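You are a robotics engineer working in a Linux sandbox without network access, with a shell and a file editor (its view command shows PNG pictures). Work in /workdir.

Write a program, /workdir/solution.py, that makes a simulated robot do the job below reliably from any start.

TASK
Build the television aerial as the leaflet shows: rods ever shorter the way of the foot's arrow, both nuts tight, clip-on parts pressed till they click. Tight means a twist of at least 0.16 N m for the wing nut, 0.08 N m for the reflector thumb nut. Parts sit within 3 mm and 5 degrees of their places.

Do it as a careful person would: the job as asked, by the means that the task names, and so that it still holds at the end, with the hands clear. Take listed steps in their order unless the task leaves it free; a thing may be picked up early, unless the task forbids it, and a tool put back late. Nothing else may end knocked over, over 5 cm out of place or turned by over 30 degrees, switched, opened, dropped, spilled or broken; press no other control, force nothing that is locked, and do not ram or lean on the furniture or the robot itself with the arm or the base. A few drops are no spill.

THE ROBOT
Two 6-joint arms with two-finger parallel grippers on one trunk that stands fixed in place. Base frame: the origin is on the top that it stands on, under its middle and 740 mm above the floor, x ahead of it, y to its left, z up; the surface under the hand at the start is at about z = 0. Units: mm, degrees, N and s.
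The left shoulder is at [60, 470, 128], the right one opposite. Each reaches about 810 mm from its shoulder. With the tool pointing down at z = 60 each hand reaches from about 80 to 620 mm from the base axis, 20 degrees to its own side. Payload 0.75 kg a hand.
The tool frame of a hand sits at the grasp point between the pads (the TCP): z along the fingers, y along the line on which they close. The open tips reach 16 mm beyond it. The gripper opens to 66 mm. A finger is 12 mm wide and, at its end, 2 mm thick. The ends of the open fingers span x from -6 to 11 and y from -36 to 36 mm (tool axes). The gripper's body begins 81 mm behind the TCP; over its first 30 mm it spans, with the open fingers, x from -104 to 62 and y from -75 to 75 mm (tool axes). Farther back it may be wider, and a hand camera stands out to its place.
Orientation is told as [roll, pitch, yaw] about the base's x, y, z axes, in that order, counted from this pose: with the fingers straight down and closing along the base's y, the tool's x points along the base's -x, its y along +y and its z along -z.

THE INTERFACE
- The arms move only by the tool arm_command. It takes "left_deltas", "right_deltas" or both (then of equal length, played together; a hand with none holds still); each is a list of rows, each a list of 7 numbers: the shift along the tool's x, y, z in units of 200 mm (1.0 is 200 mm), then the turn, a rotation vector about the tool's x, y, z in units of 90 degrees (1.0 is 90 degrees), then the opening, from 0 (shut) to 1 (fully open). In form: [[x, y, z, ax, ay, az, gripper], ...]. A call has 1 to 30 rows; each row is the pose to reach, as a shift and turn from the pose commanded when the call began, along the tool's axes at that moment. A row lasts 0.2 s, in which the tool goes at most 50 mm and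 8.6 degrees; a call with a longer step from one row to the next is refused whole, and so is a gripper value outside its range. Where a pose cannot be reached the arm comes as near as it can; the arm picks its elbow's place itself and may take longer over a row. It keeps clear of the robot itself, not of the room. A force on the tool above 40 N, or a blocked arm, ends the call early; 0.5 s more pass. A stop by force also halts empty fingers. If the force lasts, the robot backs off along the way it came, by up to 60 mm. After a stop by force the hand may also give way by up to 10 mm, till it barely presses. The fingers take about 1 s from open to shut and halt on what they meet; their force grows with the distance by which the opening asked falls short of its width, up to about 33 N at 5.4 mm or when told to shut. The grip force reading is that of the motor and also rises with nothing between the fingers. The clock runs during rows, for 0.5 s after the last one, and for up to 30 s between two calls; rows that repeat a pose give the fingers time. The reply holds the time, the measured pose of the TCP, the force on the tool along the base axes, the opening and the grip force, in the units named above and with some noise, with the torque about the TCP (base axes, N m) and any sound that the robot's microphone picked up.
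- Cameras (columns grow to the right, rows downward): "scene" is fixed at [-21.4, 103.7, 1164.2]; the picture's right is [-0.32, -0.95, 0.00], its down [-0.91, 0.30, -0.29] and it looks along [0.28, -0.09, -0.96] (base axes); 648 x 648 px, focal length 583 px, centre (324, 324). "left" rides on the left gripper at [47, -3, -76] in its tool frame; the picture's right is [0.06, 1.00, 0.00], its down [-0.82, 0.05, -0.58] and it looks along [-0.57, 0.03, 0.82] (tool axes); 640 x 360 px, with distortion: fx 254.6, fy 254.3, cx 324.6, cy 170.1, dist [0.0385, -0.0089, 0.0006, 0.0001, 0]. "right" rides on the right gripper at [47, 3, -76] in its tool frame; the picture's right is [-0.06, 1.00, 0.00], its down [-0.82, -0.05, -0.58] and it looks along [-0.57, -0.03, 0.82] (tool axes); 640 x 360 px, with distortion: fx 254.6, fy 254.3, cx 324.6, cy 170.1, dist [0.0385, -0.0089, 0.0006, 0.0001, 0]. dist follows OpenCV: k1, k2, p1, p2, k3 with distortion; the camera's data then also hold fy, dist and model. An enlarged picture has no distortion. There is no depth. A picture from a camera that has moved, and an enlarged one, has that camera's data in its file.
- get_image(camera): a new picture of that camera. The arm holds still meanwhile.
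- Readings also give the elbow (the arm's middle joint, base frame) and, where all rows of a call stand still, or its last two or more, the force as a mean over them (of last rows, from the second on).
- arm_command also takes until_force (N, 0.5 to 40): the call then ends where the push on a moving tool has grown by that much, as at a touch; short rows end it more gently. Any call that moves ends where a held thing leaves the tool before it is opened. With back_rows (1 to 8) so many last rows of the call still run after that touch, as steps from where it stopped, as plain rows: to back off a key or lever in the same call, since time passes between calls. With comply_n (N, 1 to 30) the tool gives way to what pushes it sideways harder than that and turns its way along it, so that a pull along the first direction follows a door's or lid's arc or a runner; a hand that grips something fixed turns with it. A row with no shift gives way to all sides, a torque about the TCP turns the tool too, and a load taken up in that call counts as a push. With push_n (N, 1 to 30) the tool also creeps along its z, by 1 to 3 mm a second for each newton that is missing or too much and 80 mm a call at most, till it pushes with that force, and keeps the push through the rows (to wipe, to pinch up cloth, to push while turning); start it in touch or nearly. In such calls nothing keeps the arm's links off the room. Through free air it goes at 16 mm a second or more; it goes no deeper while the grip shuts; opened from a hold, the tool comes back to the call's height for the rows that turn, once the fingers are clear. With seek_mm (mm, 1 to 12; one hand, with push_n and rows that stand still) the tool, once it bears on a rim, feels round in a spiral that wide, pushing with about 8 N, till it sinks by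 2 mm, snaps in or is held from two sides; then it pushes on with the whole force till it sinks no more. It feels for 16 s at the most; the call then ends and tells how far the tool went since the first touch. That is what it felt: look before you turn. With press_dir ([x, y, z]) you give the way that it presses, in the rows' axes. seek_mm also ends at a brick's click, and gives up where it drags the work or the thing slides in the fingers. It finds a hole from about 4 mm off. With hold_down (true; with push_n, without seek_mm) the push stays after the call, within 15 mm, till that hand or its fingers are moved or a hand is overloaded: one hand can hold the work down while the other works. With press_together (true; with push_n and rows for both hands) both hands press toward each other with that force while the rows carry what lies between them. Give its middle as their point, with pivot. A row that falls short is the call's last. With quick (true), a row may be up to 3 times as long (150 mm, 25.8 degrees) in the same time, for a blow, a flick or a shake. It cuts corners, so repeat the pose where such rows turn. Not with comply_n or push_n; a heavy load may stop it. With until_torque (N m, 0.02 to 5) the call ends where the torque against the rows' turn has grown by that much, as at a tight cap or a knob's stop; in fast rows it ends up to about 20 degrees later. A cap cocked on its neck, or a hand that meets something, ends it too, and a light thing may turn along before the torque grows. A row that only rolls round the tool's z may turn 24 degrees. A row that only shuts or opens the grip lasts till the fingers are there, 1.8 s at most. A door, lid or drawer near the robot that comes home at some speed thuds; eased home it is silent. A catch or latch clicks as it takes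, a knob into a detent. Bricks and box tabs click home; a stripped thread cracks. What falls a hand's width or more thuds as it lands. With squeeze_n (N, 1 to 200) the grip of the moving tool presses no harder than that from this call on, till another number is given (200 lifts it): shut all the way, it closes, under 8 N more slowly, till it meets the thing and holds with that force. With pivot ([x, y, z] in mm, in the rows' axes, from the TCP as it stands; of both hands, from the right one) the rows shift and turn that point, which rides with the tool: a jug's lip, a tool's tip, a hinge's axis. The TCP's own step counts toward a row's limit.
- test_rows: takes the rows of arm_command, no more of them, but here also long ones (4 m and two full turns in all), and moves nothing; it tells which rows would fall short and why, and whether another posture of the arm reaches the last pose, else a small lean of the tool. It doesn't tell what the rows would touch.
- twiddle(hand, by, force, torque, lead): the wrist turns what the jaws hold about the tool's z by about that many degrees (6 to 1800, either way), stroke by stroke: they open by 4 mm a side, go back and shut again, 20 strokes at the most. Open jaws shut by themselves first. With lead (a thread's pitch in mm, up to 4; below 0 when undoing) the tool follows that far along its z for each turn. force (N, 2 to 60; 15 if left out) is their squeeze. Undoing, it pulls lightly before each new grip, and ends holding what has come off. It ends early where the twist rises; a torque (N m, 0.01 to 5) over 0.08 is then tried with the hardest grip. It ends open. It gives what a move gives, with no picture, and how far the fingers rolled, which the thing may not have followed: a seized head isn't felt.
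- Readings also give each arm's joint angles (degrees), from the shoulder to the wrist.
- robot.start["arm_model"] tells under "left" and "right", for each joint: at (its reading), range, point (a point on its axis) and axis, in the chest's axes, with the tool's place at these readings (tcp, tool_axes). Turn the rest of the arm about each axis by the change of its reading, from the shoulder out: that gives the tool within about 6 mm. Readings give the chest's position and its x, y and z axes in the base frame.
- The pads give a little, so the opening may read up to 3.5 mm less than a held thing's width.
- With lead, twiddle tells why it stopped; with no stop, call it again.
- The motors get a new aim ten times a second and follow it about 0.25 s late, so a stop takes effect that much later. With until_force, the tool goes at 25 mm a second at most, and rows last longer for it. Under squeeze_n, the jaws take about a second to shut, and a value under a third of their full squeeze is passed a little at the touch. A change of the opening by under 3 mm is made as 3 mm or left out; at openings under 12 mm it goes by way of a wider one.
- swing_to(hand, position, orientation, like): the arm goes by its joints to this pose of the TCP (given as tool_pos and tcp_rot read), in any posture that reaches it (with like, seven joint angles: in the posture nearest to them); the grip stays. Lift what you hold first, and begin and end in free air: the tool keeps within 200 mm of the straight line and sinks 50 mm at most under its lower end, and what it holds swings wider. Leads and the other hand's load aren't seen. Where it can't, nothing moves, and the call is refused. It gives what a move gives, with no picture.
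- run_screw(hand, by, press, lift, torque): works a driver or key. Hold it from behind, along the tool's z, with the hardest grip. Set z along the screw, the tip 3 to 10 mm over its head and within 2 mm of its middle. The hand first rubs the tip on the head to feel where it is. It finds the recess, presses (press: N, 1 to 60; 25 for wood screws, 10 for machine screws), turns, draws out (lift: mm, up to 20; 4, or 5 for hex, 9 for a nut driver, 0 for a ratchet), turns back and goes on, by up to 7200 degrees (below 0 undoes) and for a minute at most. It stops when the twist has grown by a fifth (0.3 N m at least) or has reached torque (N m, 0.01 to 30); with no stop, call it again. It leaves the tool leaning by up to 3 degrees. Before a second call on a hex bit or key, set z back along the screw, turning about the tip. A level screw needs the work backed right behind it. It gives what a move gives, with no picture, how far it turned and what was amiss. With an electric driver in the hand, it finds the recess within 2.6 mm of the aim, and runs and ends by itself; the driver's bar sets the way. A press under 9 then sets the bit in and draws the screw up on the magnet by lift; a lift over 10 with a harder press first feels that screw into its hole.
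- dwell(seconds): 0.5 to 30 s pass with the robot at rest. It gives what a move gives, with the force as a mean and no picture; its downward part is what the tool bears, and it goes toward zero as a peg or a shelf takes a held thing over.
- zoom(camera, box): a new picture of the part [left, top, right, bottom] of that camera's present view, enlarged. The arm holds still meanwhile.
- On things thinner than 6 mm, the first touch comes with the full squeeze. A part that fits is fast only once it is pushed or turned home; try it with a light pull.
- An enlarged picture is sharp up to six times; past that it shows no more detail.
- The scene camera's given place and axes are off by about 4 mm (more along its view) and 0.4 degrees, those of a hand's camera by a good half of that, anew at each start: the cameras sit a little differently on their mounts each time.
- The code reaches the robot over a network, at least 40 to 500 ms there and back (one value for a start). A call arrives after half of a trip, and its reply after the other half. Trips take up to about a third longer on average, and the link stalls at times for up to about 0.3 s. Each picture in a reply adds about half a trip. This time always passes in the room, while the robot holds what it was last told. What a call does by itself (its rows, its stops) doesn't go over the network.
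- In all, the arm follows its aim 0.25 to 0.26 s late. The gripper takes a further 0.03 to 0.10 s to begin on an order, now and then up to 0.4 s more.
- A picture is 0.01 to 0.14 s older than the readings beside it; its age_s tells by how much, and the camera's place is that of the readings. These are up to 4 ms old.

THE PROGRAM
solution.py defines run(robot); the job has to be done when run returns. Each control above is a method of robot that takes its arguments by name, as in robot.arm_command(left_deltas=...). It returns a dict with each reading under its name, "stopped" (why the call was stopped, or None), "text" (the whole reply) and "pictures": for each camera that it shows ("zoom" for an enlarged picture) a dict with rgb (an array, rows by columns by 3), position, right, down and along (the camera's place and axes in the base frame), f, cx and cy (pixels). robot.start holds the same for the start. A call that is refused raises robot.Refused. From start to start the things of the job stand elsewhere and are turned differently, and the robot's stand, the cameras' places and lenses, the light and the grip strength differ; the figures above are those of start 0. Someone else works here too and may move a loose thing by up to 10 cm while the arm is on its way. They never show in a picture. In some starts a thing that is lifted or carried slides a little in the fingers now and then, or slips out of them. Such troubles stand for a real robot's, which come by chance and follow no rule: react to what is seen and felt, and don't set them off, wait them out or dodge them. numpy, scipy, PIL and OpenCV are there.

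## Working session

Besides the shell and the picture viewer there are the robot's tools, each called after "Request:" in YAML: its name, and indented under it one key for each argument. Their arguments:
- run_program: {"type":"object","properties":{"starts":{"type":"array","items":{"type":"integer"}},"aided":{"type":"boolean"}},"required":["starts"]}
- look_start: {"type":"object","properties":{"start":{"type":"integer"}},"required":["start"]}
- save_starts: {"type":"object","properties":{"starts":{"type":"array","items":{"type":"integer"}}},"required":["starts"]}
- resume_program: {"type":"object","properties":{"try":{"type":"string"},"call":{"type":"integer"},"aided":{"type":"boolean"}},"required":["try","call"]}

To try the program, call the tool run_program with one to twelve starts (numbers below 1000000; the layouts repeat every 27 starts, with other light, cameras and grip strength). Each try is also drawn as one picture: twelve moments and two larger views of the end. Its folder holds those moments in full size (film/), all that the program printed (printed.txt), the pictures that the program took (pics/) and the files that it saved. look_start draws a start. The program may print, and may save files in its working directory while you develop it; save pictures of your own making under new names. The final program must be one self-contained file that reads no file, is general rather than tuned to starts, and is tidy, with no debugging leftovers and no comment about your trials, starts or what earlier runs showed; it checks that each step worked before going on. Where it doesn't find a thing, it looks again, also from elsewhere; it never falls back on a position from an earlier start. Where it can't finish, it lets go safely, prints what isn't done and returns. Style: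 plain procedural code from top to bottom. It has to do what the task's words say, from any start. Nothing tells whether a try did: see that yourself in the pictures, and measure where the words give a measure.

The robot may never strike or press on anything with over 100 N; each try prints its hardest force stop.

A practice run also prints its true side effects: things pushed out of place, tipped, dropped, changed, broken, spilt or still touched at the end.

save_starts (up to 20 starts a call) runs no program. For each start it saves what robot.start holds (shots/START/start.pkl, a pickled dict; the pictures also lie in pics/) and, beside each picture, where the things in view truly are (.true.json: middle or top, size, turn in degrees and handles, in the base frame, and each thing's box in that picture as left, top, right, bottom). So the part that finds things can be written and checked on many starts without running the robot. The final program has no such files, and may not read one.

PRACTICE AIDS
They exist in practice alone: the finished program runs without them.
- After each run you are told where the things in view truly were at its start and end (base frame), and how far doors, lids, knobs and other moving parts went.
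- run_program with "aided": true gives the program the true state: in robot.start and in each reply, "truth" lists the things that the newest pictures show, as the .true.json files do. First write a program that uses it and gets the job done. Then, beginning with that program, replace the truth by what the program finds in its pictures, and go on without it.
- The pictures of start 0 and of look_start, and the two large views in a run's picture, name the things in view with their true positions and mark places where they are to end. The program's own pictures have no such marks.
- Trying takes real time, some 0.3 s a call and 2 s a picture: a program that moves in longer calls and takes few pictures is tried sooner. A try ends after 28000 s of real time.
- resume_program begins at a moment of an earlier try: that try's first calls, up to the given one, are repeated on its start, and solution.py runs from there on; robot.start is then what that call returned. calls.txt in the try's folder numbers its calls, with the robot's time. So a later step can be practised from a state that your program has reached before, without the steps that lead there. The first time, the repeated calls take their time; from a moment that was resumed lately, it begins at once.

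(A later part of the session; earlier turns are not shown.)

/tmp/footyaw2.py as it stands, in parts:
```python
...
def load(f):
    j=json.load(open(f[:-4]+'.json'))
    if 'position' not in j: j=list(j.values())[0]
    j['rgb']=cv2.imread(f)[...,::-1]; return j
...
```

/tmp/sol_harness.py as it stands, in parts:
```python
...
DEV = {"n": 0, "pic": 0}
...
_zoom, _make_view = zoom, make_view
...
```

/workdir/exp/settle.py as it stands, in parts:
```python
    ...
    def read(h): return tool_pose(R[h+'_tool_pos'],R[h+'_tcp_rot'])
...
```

Request:
run_program:
  starts: [447,448,449,450,451,452,453,454,455,456,457,462]
  aided: false

```text
start 447: the program ran to its end; ended at 2373 s after 1413 calls; force stops 0; side effects: none; picture: runs/065_start447/film.png
truly, at the start (base frame, mm): aerial boom middle [197.0, 209.0, 20.0], turned -176.0 degrees; boom clamp middle [60.0, -183.0, 6.0], turned -47.0 degrees; reflector grid middle [360.0, 425.0, 58.0], turned -90.0 degrees; balun board middle [400.0, 285.0, 24.0], turned -90.0 degrees; aerial mast middle [206.0, 335.0, 19.0], turned 113.0 degrees; wing nut middle [199.0, -252.0, 15.0], turned -34.0 degrees; red aerial rod middle [385.0, -330.0, 21.0], turned -90.0 degrees; orange aerial rod middle [385.0, -225.0, 21.0], turned -90.0 degrees; yellow aerial rod middle [385.0, -400.0, 21.0], turned -90.0 degrees; green aerial rod middle [385.0, -295.0, 21.0], turned -90.0 degrees; blue aerial rod middle [385.0, -365.0, 21.0], turned -90.0 degrees; white aerial rod middle [385.0, -260.0, 21.0], turned -90.0 degrees; reflector thumb nut middle [173.0, -388.0, 15.0], turned -164.0 degrees; dipole loop middle [360.0, 350.0, 26.0], turned -90.0 degrees; grey dipole lid middle [315.0, 285.0, 13.0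], turned -90.0 degrees; red dust cap middle [521.0, 393.0, 7.0], turned -90.0 degrees
truly, at the end (base frame, mm): aerial boom middle [365.0, 30.0, 130.0], turned -90.0 degrees; boom clamp middle [365.0, 29.0, 131.0], turned -91.0 degrees; reflector grid middle [367.0, 215.0, 171.0], turned -90.0 degrees; balun board middle [366.0, 150.0, 156.0], turned 89.0 degrees; aerial mast middle [365.0, 30.0, 83.0], turned 90.0 degrees; wing nut middle [365.0, 30.0, 145.0], turned -88.0 degrees; red aerial rod middle [366.0, 85.0, 134.0], turned 90.0 degrees; orange aerial rod middle [365.0, -14.0, 134.0], turned 89.0 degrees; yellow aerial rod middle [365.0, -54.0, 134.0], turned 89.0 degrees; green aerial rod middle [364.0, -94.0, 134.0], turned 90.0 degrees; blue aerial rod middle [364.0, -133.0, 134.0], turned 90.0 degrees; white aerial rod middle [364.0, -171.0, 134.0], turned 89.0 degrees; reflector thumb nut middle [367.0, 200.0, 143.0], turned -179.0 degrees; dipole loop middle [366.0, 150.0, 139.0], turned -91.0 degrees; grey dipole lid middle [366.0, 150.0, 155.0], turned 90.0 degrees; red dust cap middle [366.0, 150.0, 169.0], turned -106.0 degrees
The aerial is built.

start 448: the program ran to its end; ended at 2477 s after 1439 calls; force stops 0; side effects: none; picture: runs/065_start448/film.png
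truly, at the start (base frame, mm): aerial boom middle [172.0, -34.0, 20.0], turned -83.0 degrees; boom clamp middle [141.0, -318.0, 6.0], turned -117.0 degrees; reflector grid middle [360.0, 425.0, 58.0], turned -90.0 degrees; balun board middle [523.0, 374.0, 21.0], turned 75.0 degrees; aerial mast middle [127.0, 295.0, 14.0], turned 146.0 degrees; wing nut middle [238.0, -410.0, 15.0], turned 42.0 degrees; red aerial rod middle [385.0, -330.0, 21.0], turned -90.0 degrees; orange aerial rod middle [385.0, -225.0, 21.0], turned -90.0 degrees; yellow aerial rod middle [385.0, -400.0, 21.0], turned -90.0 degrees; green aerial rod middle [385.0, -295.0, 21.0], turned -90.0 degrees; blue aerial rod middle [385.0, -365.0, 21.0], turned -90.0 degrees; white aerial rod middle [357.0, -255.0, 15.0], turned 177.0 degrees; reflector thumb nut middle [186.0, -401.0, 15.0], turned 177.0 degrees; dipole loop middle [360.0, 350.0, 26.0], turned -90.0 degrees; grey dipole lid middle [338.0, 258.0, 13.0], turned -66.0 degrees; red dust cap middle [498.0, 320.0, 17.0], turned 11.0 degrees
truly, at the end (base frame, mm): aerial boom middle [365.0, 30.0, 130.0], turned -90.0 degrees; boom clamp middle [365.0, 31.0, 131.0], turned 90.0 degrees; reflector grid middle [366.0, 214.0, 171.0], turned -90.0 degrees; aerial mast middle [365.0, 30.0, 83.0], turned 90.0 degrees; wing nut middle [365.0, 30.0, 145.0], turned 176.0 degrees; red aerial rod middle [365.0, 85.0, 134.0], turned -90.0 degrees; orange aerial rod middle [365.0, -14.0, 134.0], turned 90.0 degrees; yellow aerial rod middle [365.0, -54.0, 134.0], turned 90.0 degrees; green aerial rod middle [364.0, -94.0, 134.0], turned 90.0 degrees; blue aerial rod middle [364.0, -133.0, 134.0], turned 90.0 degrees; white aerial rod middle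 [364.0, -171.0, 134.0], turned 90.0 degrees; reflector thumb nut middle [366.0, 200.0, 143.0], turned 78.0 degrees; dipole loop middle [366.0, 150.0, 139.0], turned 90.0 degrees; grey dipole lid middle [366.0, 150.0, 155.0], turned 90.0 degrees; red dust cap middle [366.0, 150.0, 169.0], turned -33.0 degrees; white lead plug middle [246.0, -493.0, 13.0], turned 1.0 degrees
wing nut: the left arm was stopped: stopped in row 2 (left hand): the held thing left the tool; the commanded pose is now the measured one
The aerial is built.

start 449: the program ran to its end; ended at 2706 s after 1357 calls; force stops 0; side effects: none; picture: runs/065_start449/film.png
truly, at the start (base frame, mm): aerial boom middle [205.0, 20.0, 20.0], turned -90.0 degrees; boom clamp middle [91.0, -182.0, 6.0], turned -123.0 degrees; reflector grid middle [405.0, 448.0, 58.0], turned 100.0 degrees; balun board middle [428.0, 291.0, 24.0], turned -37.0 degrees; aerial mast middle [177.0, 280.0, 18.0], turned -134.0 degrees; wing nut middle [180.0, -365.0, 15.0], turned -53.0 degrees; red aerial rod middle [385.0, -330.0, 21.0], turned -90.0 degrees; orange aerial rod middle [385.0, -225.0, 21.0], turned -90.0 degrees; yellow aerial rod middle [385.0, -400.0, 21.0], turned -90.0 degrees; green aerial rod middle [385.0, -295.0, 21.0], turned -90.0 degrees; blue aerial rod middle [385.0, -365.0, 21.0], turned -90.0 degrees; white aerial rod middle [385.0, -260.0, 21.0], turned -90.0 degrees; reflector thumb nut middle [217.0, -246.0, 15.0], turned 59.0 degrees; dipole loop middle [360.0, 350.0, 26.0], turned -90.0 degrees; grey dipole lid middle [315.0, 285.0, 13.0], turned -90.0 degrees; red dust cap middle [478.0, 274.0, 17.0], turned -76.0 degrees
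truly, at the end (base frame, mm): aerial boom middle [365.0, 30.0, 130.0], turned -90.0 degrees; boom clamp middle [365.0, 30.0, 131.0], turned -90.0 degrees; reflector grid middle [365.0, 214.0, 171.0], turned -90.0 degrees; balun board middle [364.0, 149.0, 156.0], turned 90.0 degrees; aerial mast middle [365.0, 30.0, 83.0], turned 90.0 degrees; wing nut middle [365.0, 30.0, 145.0], turned 33.0 degrees; red aerial rod middle [365.0, 85.0, 134.0], turned 90.0 degrees; orange aerial rod middle [365.0, -14.0, 134.0], turned 89.0 degrees; yellow aerial rod middle [365.0, -54.0, 134.0], turned 90.0 degrees; green aerial rod middle [365.0, -94.0, 134.0], turned -90.0 degrees; blue aerial rod middle [365.0, -133.0, 134.0], turned 90.0 degrees; white aerial rod middle [365.0, -171.0, 134.0], turned 90.0 degrees; reflector thumb nut middle [364.0, 200.0, 143.0], turned 107.0 degrees; dipole loop middle [365.0, 150.0, 139.0], turned -90.0 degrees; grey dipole lid middle [365.0, 150.0, 155.0], turned -90.0 degrees; red dust cap middle [365.0, 150.0, 169.0], turned 114.0 degrees
reflector: the left arm was stopped: stopped in row 11 (left hand): the held thing left the tool; the commanded pose is now the measured one
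reflector: there is no way to take the dipole
The aerial is built.

start 450: the program ran to its end; ended at 2573 s after 1386 calls; force stops 0; side effects: none; picture: runs/065_start450/film.png
truly, at the start (base frame, mm): aerial boom middle [228.0, -92.0, 20.0], turned 105.0 degrees; boom clamp middle [250.0, -340.0, 14.0], turned -59.0 degrees; reflector grid middle [360.0, 325.0, 58.0], turned -90.0 degrees; balun board middle [383.0, 194.0, 24.0], turned -85.0 degrees; aerial mast middle [139.0, 184.0, 14.0], turned 3.0 degrees; wing nut middle [170.0, -373.0, 15.0], turned -177.0 degrees; red aerial rod middle [385.0, -430.0, 21.0], turned -90.0 degrees; orange aerial rod middle [385.0, -325.0, 21.0], turned -90.0 degrees; yellow aerial rod middle [385.0, -500.0, 21.0], turned -90.0 degrees; green aerial rod middle [385.0, -395.0, 21.0], turned -90.0 degrees; blue aerial rod middle [385.0, -465.0, 21.0], turned -90.0 degrees; white aerial rod middle [410.0, -356.0, 15.0], turned -2.0 degrees; reflector thumb nut middle [224.0, -519.0, 15.0], turned 179.0 degrees; dipole loop middle [360.0, 250.0, 26.0], turned -90.0 degrees; grey dipole lid middle [309.0, 165.0, 13.0], turned -32.0 degrees; red dust cap middle [435.0, 205.0, 17.0], turned -136.0 degrees
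truly, at the end (base frame, mm): aerial boom middle [365.0, -70.0, 130.0], turned -90.0 degrees; boom clamp middle [365.0, -70.0, 131.0], turned 90.0 degrees; reflector grid middle [366.0, 115.0, 171.0], turned -90.0 degrees; balun board middle [366.0, 50.0, 156.0], turned -90.0 degrees; aerial mast middle [365.0, -70.0, 83.0], turned 90.0 degrees; wing nut middle [365.0, -70.0, 145.0], turned 89.0 degrees; red aerial rod middle [365.0, -15.0, 134.0], turned 90.0 degrees; orange aerial rod middle [365.0, -114.0, 134.0], turned -90.0 degrees; yellow aerial rod middle [365.0, -154.0, 134.0], turned -90.0 degrees; green aerial rod middle [365.0, -194.0, 134.0], turned -90.0 degrees; blue aerial rod middle [365.0, -233.0, 134.0], turned -90.0 degrees; white aerial rod middle [365.0, -271.0, 134.0], turned 90.0 degrees; reflector thumb nut middle [365.0, 100.0, 143.0], turned -142.0 degrees; dipole loop middle [365.0, 50.0, 139.0], turned -90.0 degrees; grey dipole lid middle [365.0, 50.0, 155.0], turned -90.0 degrees; red dust cap middle [365.0, 50.0, 169.0], turned -67.0 degrees
The aerial is built.

start 451: the program ran to its end; ended at 2328 s after 1355 calls; force stops 0; side effects: none; picture: runs/065_start451/film.png
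truly, at the start (base frame, mm): aerial boom middle [205.0, 20.0, 20.0], turned -90.0 degrees; boom clamp middle [128.0, -186.0, 6.0], turned -44.0 degrees; reflector grid middle [453.0, 443.0, 58.0], turned 91.0 degrees; balun board middle [436.0, 251.0, 24.0], turned 133.0 degrees; aerial mast middle [151.0, 288.0, 16.0], turned -126.0 degrees; wing nut middle [225.0, -250.0, 15.0], turned -92.0 degrees; red aerial rod middle [385.0, -330.0, 21.0], turned -90.0 degrees; orange aerial rod middle [385.0, -225.0, 21.0], turned -90.0 degrees; yellow aerial rod middle [385.0, -400.0, 21.0], turned -90.0 degrees; green aerial rod middle [61.0, -302.0, 7.0], turned -66.0 degrees; blue aerial rod middle [385.0, -365.0, 21.0], turned -90.0 degrees; white aerial rod middle [385.0, -260.0, 21.0], turned -90.0 degrees; reflector thumb nut middle [247.0, -409.0, 15.0], turned -87.0 degrees; dipole loop middle [360.0, 350.0, 26.0], turned -90.0 degrees; grey dipole lid middle [315.0, 285.0, 13.0], turned -90.0 degrees; red dust cap middle [488.0, 285.0, 17.0], turned 65.0 degrees
truly, at the end (base frame, mm): aerial boom middle [365.0, 30.0, 130.0], turned -90.0 degrees; boom clamp middle [365.0, 30.0, 131.0], turned -90.0 degrees; reflector grid middle [365.0, 214.0, 171.0], turned -90.0 degrees; balun board middle [364.0, 150.0, 156.0], turned -90.0 degrees; aerial mast middle [365.0, 30.0, 83.0], turned 91.0 degrees; wing nut middle [365.0, 30.0, 145.0], turned 113.0 degrees; red aerial rod middle [365.0, 85.0, 134.0], turned 90.0 degrees; orange aerial rod middle [365.0, -14.0, 134.0], turned 90.0 degrees; yellow aerial rod middle [365.0, -54.0, 134.0], turned 90.0 degrees; green aerial rod middle [365.0, -94.0, 134.0], turned 90.0 degrees; blue aerial rod middle [365.0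, -133.0, 134.0], turned 90.0 degrees; white aerial rod middle [366.0, -171.0, 134.0], turned -90.0 degrees; reflector thumb nut middle [364.0, 200.0, 143.0], turned -171.0 degrees; dipole loop middle [365.0, 150.0, 139.0], turned 90.0 degrees; grey dipole lid middle [365.0, 150.0, 155.0], turned 90.0 degrees; red dust cap middle [365.0, 150.0, 169.0], turned -134.0 degrees
balun: the balun does not lie as it did
The aerial is built.

start 452: the program ran to its end; ended at 2671 s after 1389 calls; force stops 0; side effects: none; picture: runs/065_start452/film.png
truly, at the start (base frame, mm): aerial boom middle [205.0, 120.0, 20.0], turned -90.0 degrees; boom clamp middle [18.0, -163.0, 6.0], turned -43.0 degrees; reflector grid middle [360.0, 525.0, 58.0], turned -90.0 degrees; balun board middle [517.0, 424.0, 22.0], turned -13.0 degrees; aerial mast middle [217.0, 353.0, 19.0], turned -116.0 degrees; wing nut middle [463.0, -311.0, 15.0], turned 62.0 degrees; red aerial rod middle [385.0, -230.0, 21.0], turned -90.0 degrees; orange aerial rod middle [385.0, -125.0, 21.0], turned -90.0 degrees; yellow aerial rod middle [271.0, -310.0, 15.0], turned -89.0 degrees; green aerial rod middle [385.0, -195.0, 21.0], turned -90.0 degrees; blue aerial rod middle [385.0, -265.0, 21.0], turned -90.0 degrees; white aerial rod middle [385.0, -160.0, 21.0], turned -90.0 degrees; reflector thumb nut middle [179.0, -264.0, 15.0], turned 58.0 degrees; dipole loop middle [360.0, 450.0, 26.0], turned -90.0 degrees; grey dipole lid middle [340.0, 375.0, 13.0], turned -142.0 degrees; red dust cap middle [385.0, 579.0, 17.0], turned -89.0 degrees
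truly, at the end (base frame, mm): aerial boom middle [365.0, 130.0, 130.0], turned -90.0 degrees; boom clamp middle [366.0, 130.0, 131.0], turned 90.0 degrees; reflector grid middle [364.0, 314.0, 171.0], turned -89.0 degrees; balun board middle [365.0, 249.0, 156.0], turned 90.0 degrees; aerial mast middle [365.0, 130.0, 83.0], turned 91.0 degrees; wing nut middle [365.0, 130.0, 145.0], turned 148.0 degrees; red aerial rod middle [365.0, 185.0, 134.0], turned -90.0 degrees; orange aerial rod middle [366.0, 86.0, 134.0], turned 90.0 degrees; yellow aerial rod middle [366.0, 46.0, 134.0], turned 90.0 degrees; green aerial rod middle [367.0, 6.0, 134.0], turned 90.0 degrees; blue aerial rod middle [367.0, -33.0, 134.0], turned 91.0 degrees; white aerial rod middle [367.0, -71.0, 134.0], turned 90.0 degrees; reflector thumb nut middle [364.0, 300.0, 143.0], turned 145.0 degrees; dipole loop middle [364.0, 250.0, 139.0], turned 90.0 degrees; grey dipole lid middle [364.0, 250.0, 155.0], turned -89.0 degrees; red dust cap middle [364.0, 250.0, 169.0], turned -83.0 degrees
The aerial is built.

start 453: the program ran to its end; ended at 2879 s after 1559 calls; force stops 0; side effects: none; picture: runs/065_start453/film.png
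truly, at the start (base frame, mm): aerial boom middle [205.0, 120.0, 20.0], turned -90.0 degrees; boom clamp middle [160.0, -81.0, 11.0], turned -22.0 degrees; reflector grid middle [422.0, 509.0, 58.0], turned -90.0 degrees; balun board middle [407.0, 367.0, 24.0], turned 18.0 degrees; aerial mast middle [194.0, 381.0, 19.0], turned -13.0 degrees; wing nut middle [162.0, -216.0, 7.0], turned -2.0 degrees; red aerial rod middle [385.0, -230.0, 21.0], turned -90.0 degrees; orange aerial rod middle [351.0, -106.0, 15.0], turned -65.0 degrees; yellow aerial rod middle [385.0, -300.0, 21.0], turned -90.0 degrees; green aerial rod middle [385.0, -195.0, 21.0], turned -90.0 degrees; blue aerial rod middle [385.0, -265.0, 21.0], turned -90.0 degrees; white aerial rod middle [385.0, -160.0, 21.0], turned -90.0 degrees; reflector thumb nut middle [231.0, -302.0, 15.0], turned -33.0 degrees; dipole loop middle [360.0, 450.0, 26.0], turned -90.0 degrees; grey dipole lid middle [294.0, 359.0, 13.0], turned -175.0 degrees; red dust cap middle [418.0, 600.0, 7.0], turned 176.0 degrees
truly, at the end (base frame, mm): aerial boom middle [365.0, 130.0, 130.0], turned -90.0 degrees; boom clamp middle [365.0, 130.0, 131.0], turned 90.0 degrees; reflector grid middle [365.0, 315.0, 171.0], turned -90.0 degrees; balun board middle [365.0, 250.0, 156.0], turned -90.0 degrees; aerial mast middle [365.0, 130.0, 83.0], turned 90.0 degrees; wing nut middle [365.0, 130.0, 145.0], turned -84.0 degrees; red aerial rod middle [365.0, 185.0, 134.0], turned 90.0 degrees; orange aerial rod middle [365.0, 86.0, 134.0], turned 90.0 degrees; yellow aerial rod middle [365.0, 46.0, 134.0], turned 90.0 degrees; green aerial rod middle [365.0, 6.0, 134.0], turned 90.0 degrees; blue aerial rod middle [365.0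, -33.0, 134.0], turned 90.0 degrees; white aerial rod middle [365.0, -71.0, 134.0], turned 90.0 degrees; reflector thumb nut middle [365.0, 300.0, 143.0], turned 29.0 degrees; dipole loop middle [365.0, 250.0, 139.0], turned -90.0 degrees; grey dipole lid middle [365.0, 250.0, 155.0], turned -90.0 degrees; red dust cap middle [365.0, 250.0, 169.0], turned -50.0 degrees
wing nut: there is no room for the fingers at the wing nut
The aerial is built.

start 454: the program ran to its end; ended at 2654 s after 1451 calls; force stops 0; side effects: none; picture: runs/065_start454/film.png
truly, at the start (base frame, mm): aerial boom middle [186.0, -98.0, 20.0], turned -112.0 degrees; boom clamp middle [203.0, -535.0, 9.0], turned 118.0 degrees; reflector grid middle [360.0, 325.0, 58.0], turned -90.0 degrees; balun board middle [377.0, 183.0, 24.0], turned -76.0 degrees; aerial mast middle [146.0, 261.0, 15.0], turned 161.0 degrees; wing nut middle [201.0, -423.0, 15.0], turned 82.0 degrees; red aerial rod middle [385.0, -430.0, 21.0], turned -90.0 degrees; orange aerial rod middle [350.0, -318.0, 15.0], turned -38.0 degrees; yellow aerial rod middle [323.0, -510.0, 15.0], turned 64.0 degrees; green aerial rod middle [385.0, -395.0, 21.0], turned -90.0 degrees; blue aerial rod middle [385.0, -465.0, 21.0], turned -90.0 degrees; white aerial rod middle [385.0, -360.0, 21.0], turned -90.0 degrees; reflector thumb nut middle [162.0, -376.0, 8.0], turned -93.0 degrees; dipole loop middle [360.0, 250.0, 26.0], turned -90.0 degrees; grey dipole lid middle [315.0, 185.0, 13.0], turned -90.0 degrees; red dust cap middle [508.0, 199.0, 17.0], turned 169.0 degrees
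truly, at the end (base frame, mm): aerial boom middle [364.0, -71.0, 130.0], turned -90.0 degrees; boom clamp middle [364.0, -71.0, 131.0], turned -90.0 degrees; reflector grid middle [364.0, 114.0, 171.0], turned -90.0 degrees; balun board middle [364.0, 49.0, 156.0], turned -90.0 degrees; aerial mast middle [364.0, -70.0, 83.0], turned 90.0 degrees; wing nut middle [364.0, -70.0, 145.0], turned -91.0 degrees; red aerial rod middle [364.0, -16.0, 134.0], turned 90.0 degrees; orange aerial rod middle [364.0, -115.0, 134.0], turned 90.0 degrees; yellow aerial rod middle [364.0, -155.0, 134.0], turned 90.0 degrees; green aerial rod middle [364.0, -195.0, 134.0], turned 90.0 degrees; blue aerial rod middle [364.0, -234.0, 134.0], turned 91.0 degrees; white aerial rod middle [364.0, -272.0, 134.0], turned 90.0 degrees; reflector thumb nut middle [364.0, 99.0, 143.0], turned 9.0 degrees; dipole loop middle [364.0, 49.0, 139.0], turned 90.0 degrees; grey dipole lid middle [364.0, 49.0, 155.0], turned -90.0 degrees; red dust cap middle [364.0, 49.0, 169.0], turned 69.0 degrees
The aerial is built.

start 455: the program ran to its end; ended at 2556 s after 1275 calls; force stops 0; side effects: none; picture: runs/065_start455/film.png
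truly, at the start (base frame, mm): aerial boom middle [205.0, 20.0, 20.0], turned -90.0 degrees; boom clamp middle [103.0, -206.0, 6.0], turned 53.0 degrees; reflector grid middle [360.0, 425.0, 58.0], turned -90.0 degrees; balun board middle [459.0, 286.0, 24.0], turned -81.0 degrees; aerial mast middle [124.0, 296.0, 11.0], turned -16.0 degrees; wing nut middle [181.0, -321.0, 15.0], turned 167.0 degrees; red aerial rod middle [385.0, -330.0, 21.0], turned -90.0 degrees; orange aerial rod middle [385.0, -225.0, 21.0], turned -90.0 degrees; yellow aerial rod middle [385.0, -400.0, 21.0], turned -90.0 degrees; green aerial rod middle [385.0, -295.0, 21.0], turned -90.0 degrees; blue aerial rod middle [385.0, -365.0, 21.0], turned -90.0 degrees; white aerial rod middle [385.0, -260.0, 21.0], turned -90.0 degrees; reflector thumb nut middle [182.0, -271.0, 15.0], turned 98.0 degrees; dipole loop middle [360.0, 350.0, 26.0], turned -90.0 degrees; grey dipole lid middle [365.0, 275.0, 13.0], turned -117.0 degrees; red dust cap middle [504.0, 327.0, 17.0], turned 82.0 degrees
truly, at the end (base frame, mm): aerial boom middle [365.0, 30.0, 130.0], turned -91.0 degrees; boom clamp middle [366.0, 30.0, 131.0], turned -90.0 degrees; reflector grid middle [367.0, 215.0, 171.0], turned -91.0 degrees; balun board middle [367.0, 150.0, 156.0], turned 89.0 degrees; aerial mast middle [365.0, 30.0, 83.0], turned 90.0 degrees; wing nut middle [365.0, 30.0, 144.0], turned -88.0 degrees; red aerial rod middle [366.0, 85.0, 134.0], turned -90.0 degrees; orange aerial rod middle [365.0, -14.0, 134.0], turned 89.0 degrees; yellow aerial rod middle [365.0, -54.0, 134.0], turned 89.0 degrees; green aerial rod middle [364.0, -94.0, 134.0], turned 90.0 degrees; blue aerial rod middle [364.0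, -133.0, 134.0], turned 89.0 degrees; white aerial rod middle [364.0, -171.0, 134.0], turned 90.0 degrees; reflector thumb nut middle [367.0, 200.0, 143.0], turned 8.0 degrees; dipole loop middle [367.0, 150.0, 139.0], turned -91.0 degrees; grey dipole lid middle [367.0, 150.0, 155.0], turned -91.0 degrees; red dust cap middle [367.0, 150.0, 169.0], turned 144.0 degrees
The aerial is built.

start 456: the program ran to its end; ended at 2715 s after 1503 calls; force stops 0; side effects: none; picture: runs/065_start456/film.png
truly, at the start (base frame, mm): aerial boom middle [205.0, 20.0, 20.0], turned -90.0 degrees; boom clamp middle [47.0, -199.0, 6.0], turned -177.0 degrees; reflector grid middle [360.0, 425.0, 58.0], turned -90.0 degrees; balun board middle [362.0, 267.0, 24.0], turned 68.0 degrees; aerial mast middle [149.0, 290.0, 16.0], turned 137.0 degrees; wing nut middle [273.0, -275.0, 15.0], turned 118.0 degrees; red aerial rod middle [385.0, -330.0, 21.0], turned -90.0 degrees; orange aerial rod middle [342.0, -194.0, 15.0], turned -90.0 degrees; yellow aerial rod middle [334.0, -400.0, 15.0], turned -7.0 degrees; green aerial rod middle [385.0, -295.0, 21.0], turned -90.0 degrees; blue aerial rod middle [385.0, -365.0, 21.0], turned -90.0 degrees; white aerial rod middle [467.0, -249.0, 15.0], turned 92.0 degrees; reflector thumb nut middle [184.0, -394.0, 15.0], turned 45.0 degrees; dipole loop middle [360.0, 350.0, 26.0], turned -90.0 degrees; grey dipole lid middle [287.0, 253.0, 13.0], turned -103.0 degrees; white lead plug middle [434.0, -493.0, 13.0], turned 179.0 degrees
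truly, at the end (base frame, mm): aerial boom middle [364.0, 31.0, 130.0], turned -90.0 degrees; boom clamp middle [365.0, 30.0, 131.0], turned -90.0 degrees; reflector grid middle [364.0, 215.0, 171.0], turned -90.0 degrees; balun board middle [364.0, 151.0, 156.0], turned 90.0 degrees; aerial mast middle [365.0, 30.0, 83.0], turned 90.0 degrees; wing nut middle [365.0, 30.0, 145.0], turned 147.0 degrees; red aerial rod middle [364.0, 86.0, 134.0], turned 90.0 degrees; orange aerial rod middle [365.0, -13.0, 134.0], turned 90.0 degrees; yellow aerial rod middle [365.0, -53.0, 134.0], turned 90.0 degrees; green aerial rod middle [365.0, -93.0, 134.0], turned 90.0 degrees; blue aerial rod middle [365.0, -132.0, 134.0], turned 90.0 degrees; white aerial rod middle [365.0, -170.0, 134.0], turned 90.0 degrees; reflector thumb nut middle [364.0, 201.0, 143.0], turned 99.0 degrees; dipole loop middle [364.0, 151.0, 139.0], turned -90.0 degrees; grey dipole lid middle [364.0, 151.0, 155.0], turned 91.0 degrees; red dust cap middle [364.0, 151.0, 169.0], turned -58.0 degrees
mast: the mast does not lie as it did
The aerial is built.

start 457: the program ran to its end; ended at 2763 s after 1527 calls; force stops 0; side effects: none; picture: runs/065_start457/film.png
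truly, at the start (base frame, mm): aerial boom middle [205.0, 20.0, 20.0], turned -90.0 degrees; boom clamp middle [76.0, -273.0, 6.0], turned 15.0 degrees; reflector grid middle [319.0, 424.0, 58.0], turned 93.0 degrees; balun board middle [400.0, 285.0, 24.0], turned -90.0 degrees; aerial mast middle [225.0, 285.0, 69.0], turned -90.0 degrees; wing nut middle [246.0, -342.0, 15.0], turned 161.0 degrees; red aerial rod middle [450.0, -324.0, 15.0], turned -33.0 degrees; orange aerial rod middle [456.0, -219.0, 15.0], turned 78.0 degrees; yellow aerial rod middle [385.0, -400.0, 21.0], turned -90.0 degrees; green aerial rod middle [385.0, -295.0, 21.0], turned -90.0 degrees; blue aerial rod middle [385.0, -365.0, 21.0], turned -90.0 degrees; white aerial rod middle [261.0, -245.0, 15.0], turned -8.0 degrees; reflector thumb nut middle [160.0, -298.0, 7.0], turned -124.0 degrees; dipole loop middle [360.0, 350.0, 26.0], turned -90.0 degrees; grey dipole lid middle [342.0, 277.0, 13.0], turned -11.0 degrees; red dust cap middle [434.0, 493.0, 7.0], turned 0.0 degrees
truly, at the end (base frame, mm): aerial boom middle [366.0, 30.0, 130.0], turned -90.0 degrees; boom clamp middle [365.0, 30.0, 131.0], turned -90.0 degrees; reflector grid middle [367.0, 214.0, 171.0], turned -91.0 degrees; balun board middle [366.0, 150.0, 156.0], turned 90.0 degrees; aerial mast middle [366.0, 30.0, 83.0], turned 90.0 degrees; wing nut middle [366.0, 30.0, 145.0], turned -174.0 degrees; red aerial rod middle [366.0, 85.0, 134.0], turned 90.0 degrees; orange aerial rod middle [366.0, -14.0, 134.0], turned -91.0 degrees; yellow aerial rod middle [365.0, -54.0, 134.0], turned 90.0 degrees; green aerial rod middle [365.0, -94.0, 134.0], turned 90.0 degrees; blue aerial rod middle [365.0,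 -133.0, 134.0], turned 90.0 degrees; white aerial rod middle [365.0, -171.0, 134.0], turned 89.0 degrees; reflector thumb nut middle [366.0, 200.0, 143.0], turned -81.0 degrees; dipole loop middle [366.0, 150.0, 139.0], turned 90.0 degrees; grey dipole lid middle [366.0, 150.0, 155.0], turned 90.0 degrees; red dust cap middle [366.0, 150.0, 169.0], turned -30.0 degrees
white: the white does not lie as it did
The aerial is built.

start 462: the program ran to its end; ended at 3061 s after 1579 calls; force stops 0; side effects: none; picture: runs/065_start462/film.png
truly, at the start (base frame, mm): aerial boom middle [205.0, 20.0, 20.0], turned -90.0 degrees; boom clamp middle [266.0, -428.0, 9.0], turned 156.0 degrees; reflector grid middle [432.0, 458.0, 58.0], turned 72.0 degrees; balun board middle [380.0, 265.0, 24.0], turned -14.0 degrees; aerial mast middle [180.0, 304.0, 19.0], turned 167.0 degrees; wing nut middle [504.0, -283.0, 15.0], turned 176.0 degrees; red aerial rod middle [407.0, -335.0, 15.0], turned -3.0 degrees; orange aerial rod middle [385.0, -225.0, 21.0], turned -90.0 degrees; yellow aerial rod middle [385.0, -400.0, 21.0], turned -90.0 degrees; green aerial rod middle [385.0, -295.0, 21.0], turned -90.0 degrees; blue aerial rod middle [385.0, -365.0, 21.0], turned -90.0 degrees; white aerial rod middle [385.0, -260.0, 21.0], turned -90.0 degrees; reflector thumb nut middle [219.0, -351.0, 15.0], turned -18.0 degrees; dipole loop middle [360.0, 350.0, 26.0], turned -90.0 degrees; grey dipole lid middle [271.0, 258.0, 13.0], turned -124.0 degrees; red dust cap middle [498.0, 354.0, 17.0], turned -1.0 degrees
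truly, at the end (base frame, mm): aerial boom middle [365.0, 31.0, 130.0], turned -90.0 degrees; boom clamp middle [364.0, 31.0, 131.0], turned 91.0 degrees; reflector grid middle [365.0, 215.0, 171.0], turned -90.0 degrees; balun board middle [365.0, 150.0, 156.0], turned 90.0 degrees; aerial mast middle [365.0, 30.0, 83.0], turned 90.0 degrees; wing nut middle [365.0, 30.0, 145.0], turned -55.0 degrees; red aerial rod middle [365.0, 86.0, 134.0], turned 90.0 degrees; orange aerial rod middle [365.0, -13.0, 134.0], turned 90.0 degrees; yellow aerial rod middle [364.0, -53.0, 134.0], turned 90.0 degrees; green aerial rod middle [364.0, -93.0, 134.0], turned 90.0 degrees; blue aerial rod middle [364.0, -132.0, 134.0], turned 90.0 degrees; white aerial rod middle [364.0, -170.0, 134.0], turned 90.0 degrees; reflector thumb nut middle [365.0, 201.0, 143.0], turned -80.0 degrees; dipole loop middle [365.0, 151.0, 139.0], turned 90.0 degrees; grey dipole lid middle [365.0, 151.0, 155.0], turned -90.0 degrees; red dust cap middle [365.0, 151.0, 169.0], turned 96.0 degrees
cap: the cap does not lie as it did
The aerial is built.
```

```bash
cd /workdir && python - <<'E'
import glob,json,os,numpy as np,cv2
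rows=[]
for s,aim,skip in ((448,(365,150,158.),4),(455,(365,30,143.),3)):
    d=f'runs/065_start{s}/pics'
    fs=sorted(glob.glob(d+'/*_zoom.png'),key=lambda f:int(os.path.basename(f).split('_')[0]))
    aim=np.array(aim); c=[]
    for f in fs:
        j=json.load(open(f[:-4]+'.json'))
        if 'position' not in j: j=list(j.values())[0]
        p=np.array(j['position']); al=np.array(j['along']); v=aim-p; z=v@al
        if z<20 or p[2]>900: continue
        u=j['cx']+j['f']*(v@np.array(j['right']))/z; w=j['cy']+j['f']*(v@np.array(j['down']))/z
        if j['f']/z>3.5 and 150<u<490 and 30<w<330: c.append(f)
    c=c[len(c)//skip:]
    ims=[]
    for f in [c[i] for i in np.linspace(0,len(c)-1,12).astype(int)]:
        im=cv2.resize(cv2.imread(f),(288,162)); cv2.putText(im,f'{s} '+os.path.basename(f)[:-9],(3,14),0,0.45,(0,255,255),1); ims.append(im)
    rows+=[np.hstack(ims[:6]),np.hstack(ims[6:])]
cv2.imwrite('/tmp/last_check.png',np.vstack(rows))
E
for r in 062 063 065; do grep -c "left the tool" runs/${r}_start*/printed.txt | grep -v ":0" ; done; grep -l "does not sit" runs/06[235]_start*/printed.txt
cmp solution.py runs/065_start462/solution.py && echo "solution.py is the file that was run"; grep -n "^import\|^from" solution.py; grep -n -c "open(\|pickle\|truth\|DEV" solution.py
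```

```text
runs/062_start424/printed.txt:1
runs/062_start426/printed.txt:3
runs/062_start431/printed.txt:1
runs/062_start432/printed.txt:1
runs/063_start437/printed.txt:2
runs/065_start448/printed.txt:1
runs/065_start449/printed.txt:1
runs/062_start431/printed.txt
solution.py is the file that was run
8:import itertools
10:import cv2
11:import numpy as np
12:from scipy.optimize import least_squares
13:from scipy.spatial import cKDTree
14:from scipy.spatial.transform import Rotation
0
```

View /tmp/last_check.png

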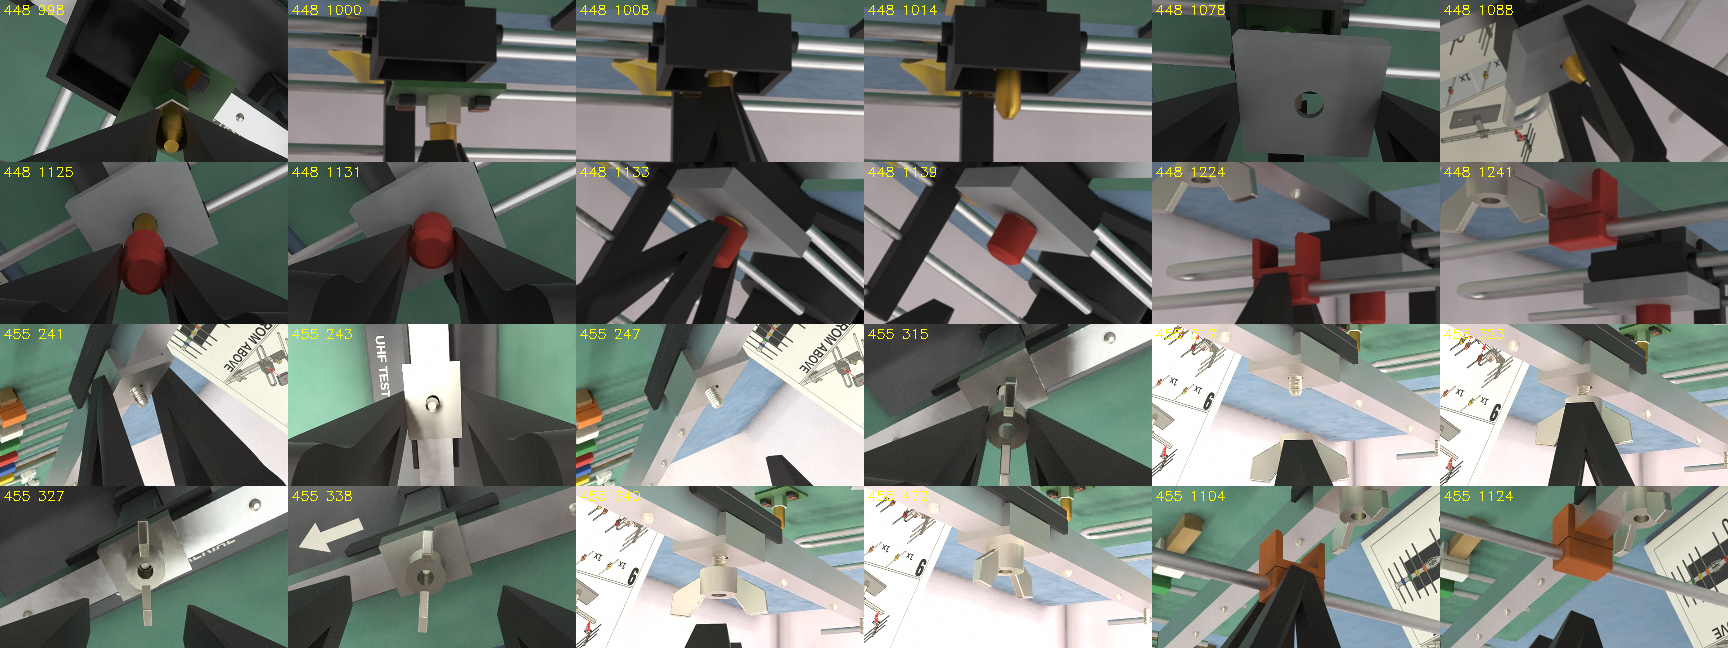

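View /workdir/runs/065_start449/film.png

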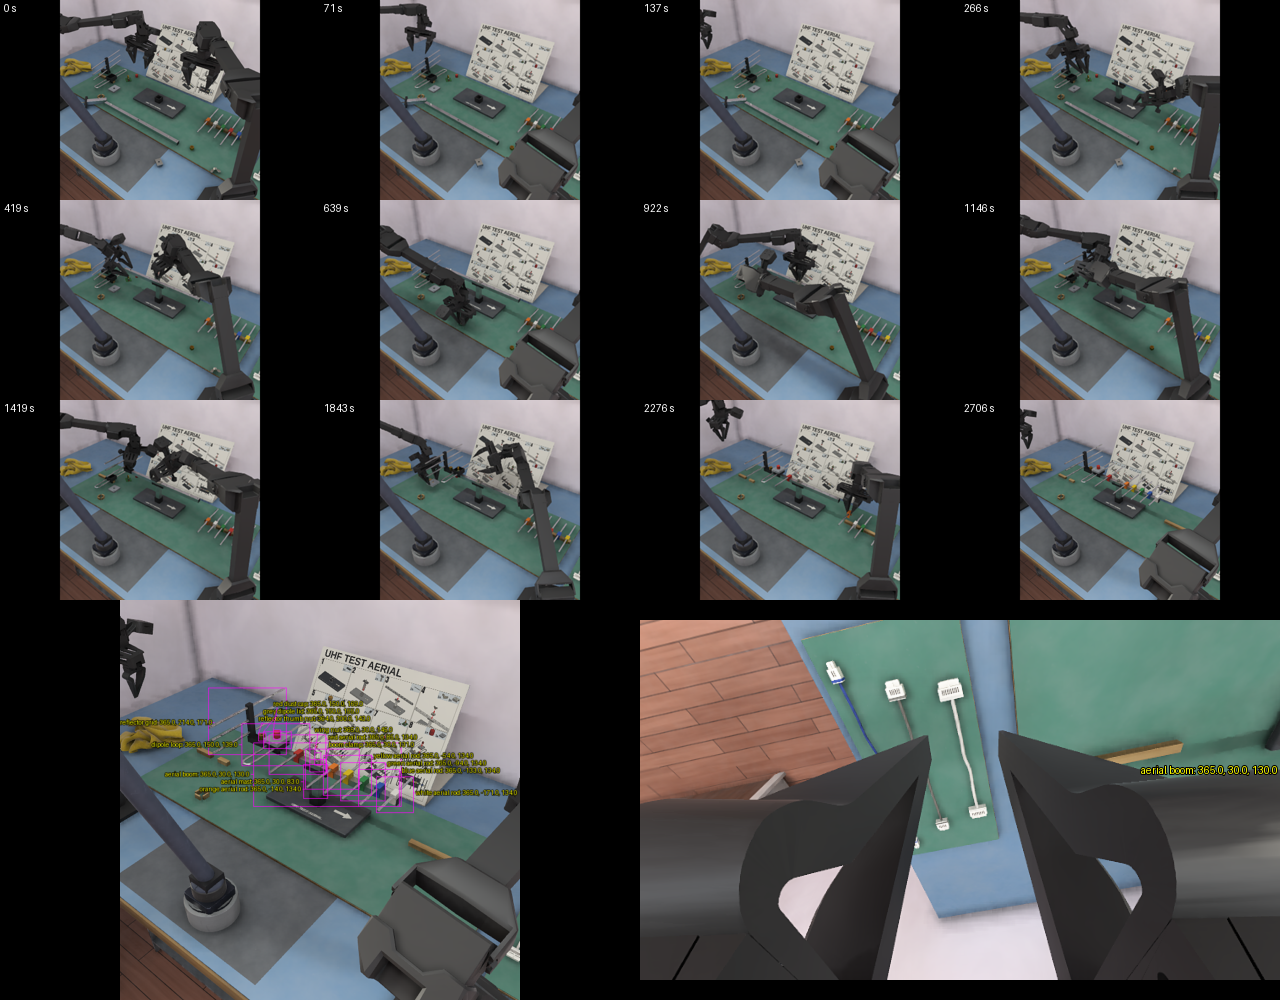

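```bash
cd /workdir && cmp solution.py /tmp/solution_clean_0550.py && echo same && wc -l solution.py && python3 -c "import ast;ast.parse(open('solution.py').read());print('parses')" && grep -nE "open\(|pickle|np\.load|imread|imwrite|truth" solution.py | head
```

```text
same
2880 solution.py
parses
```

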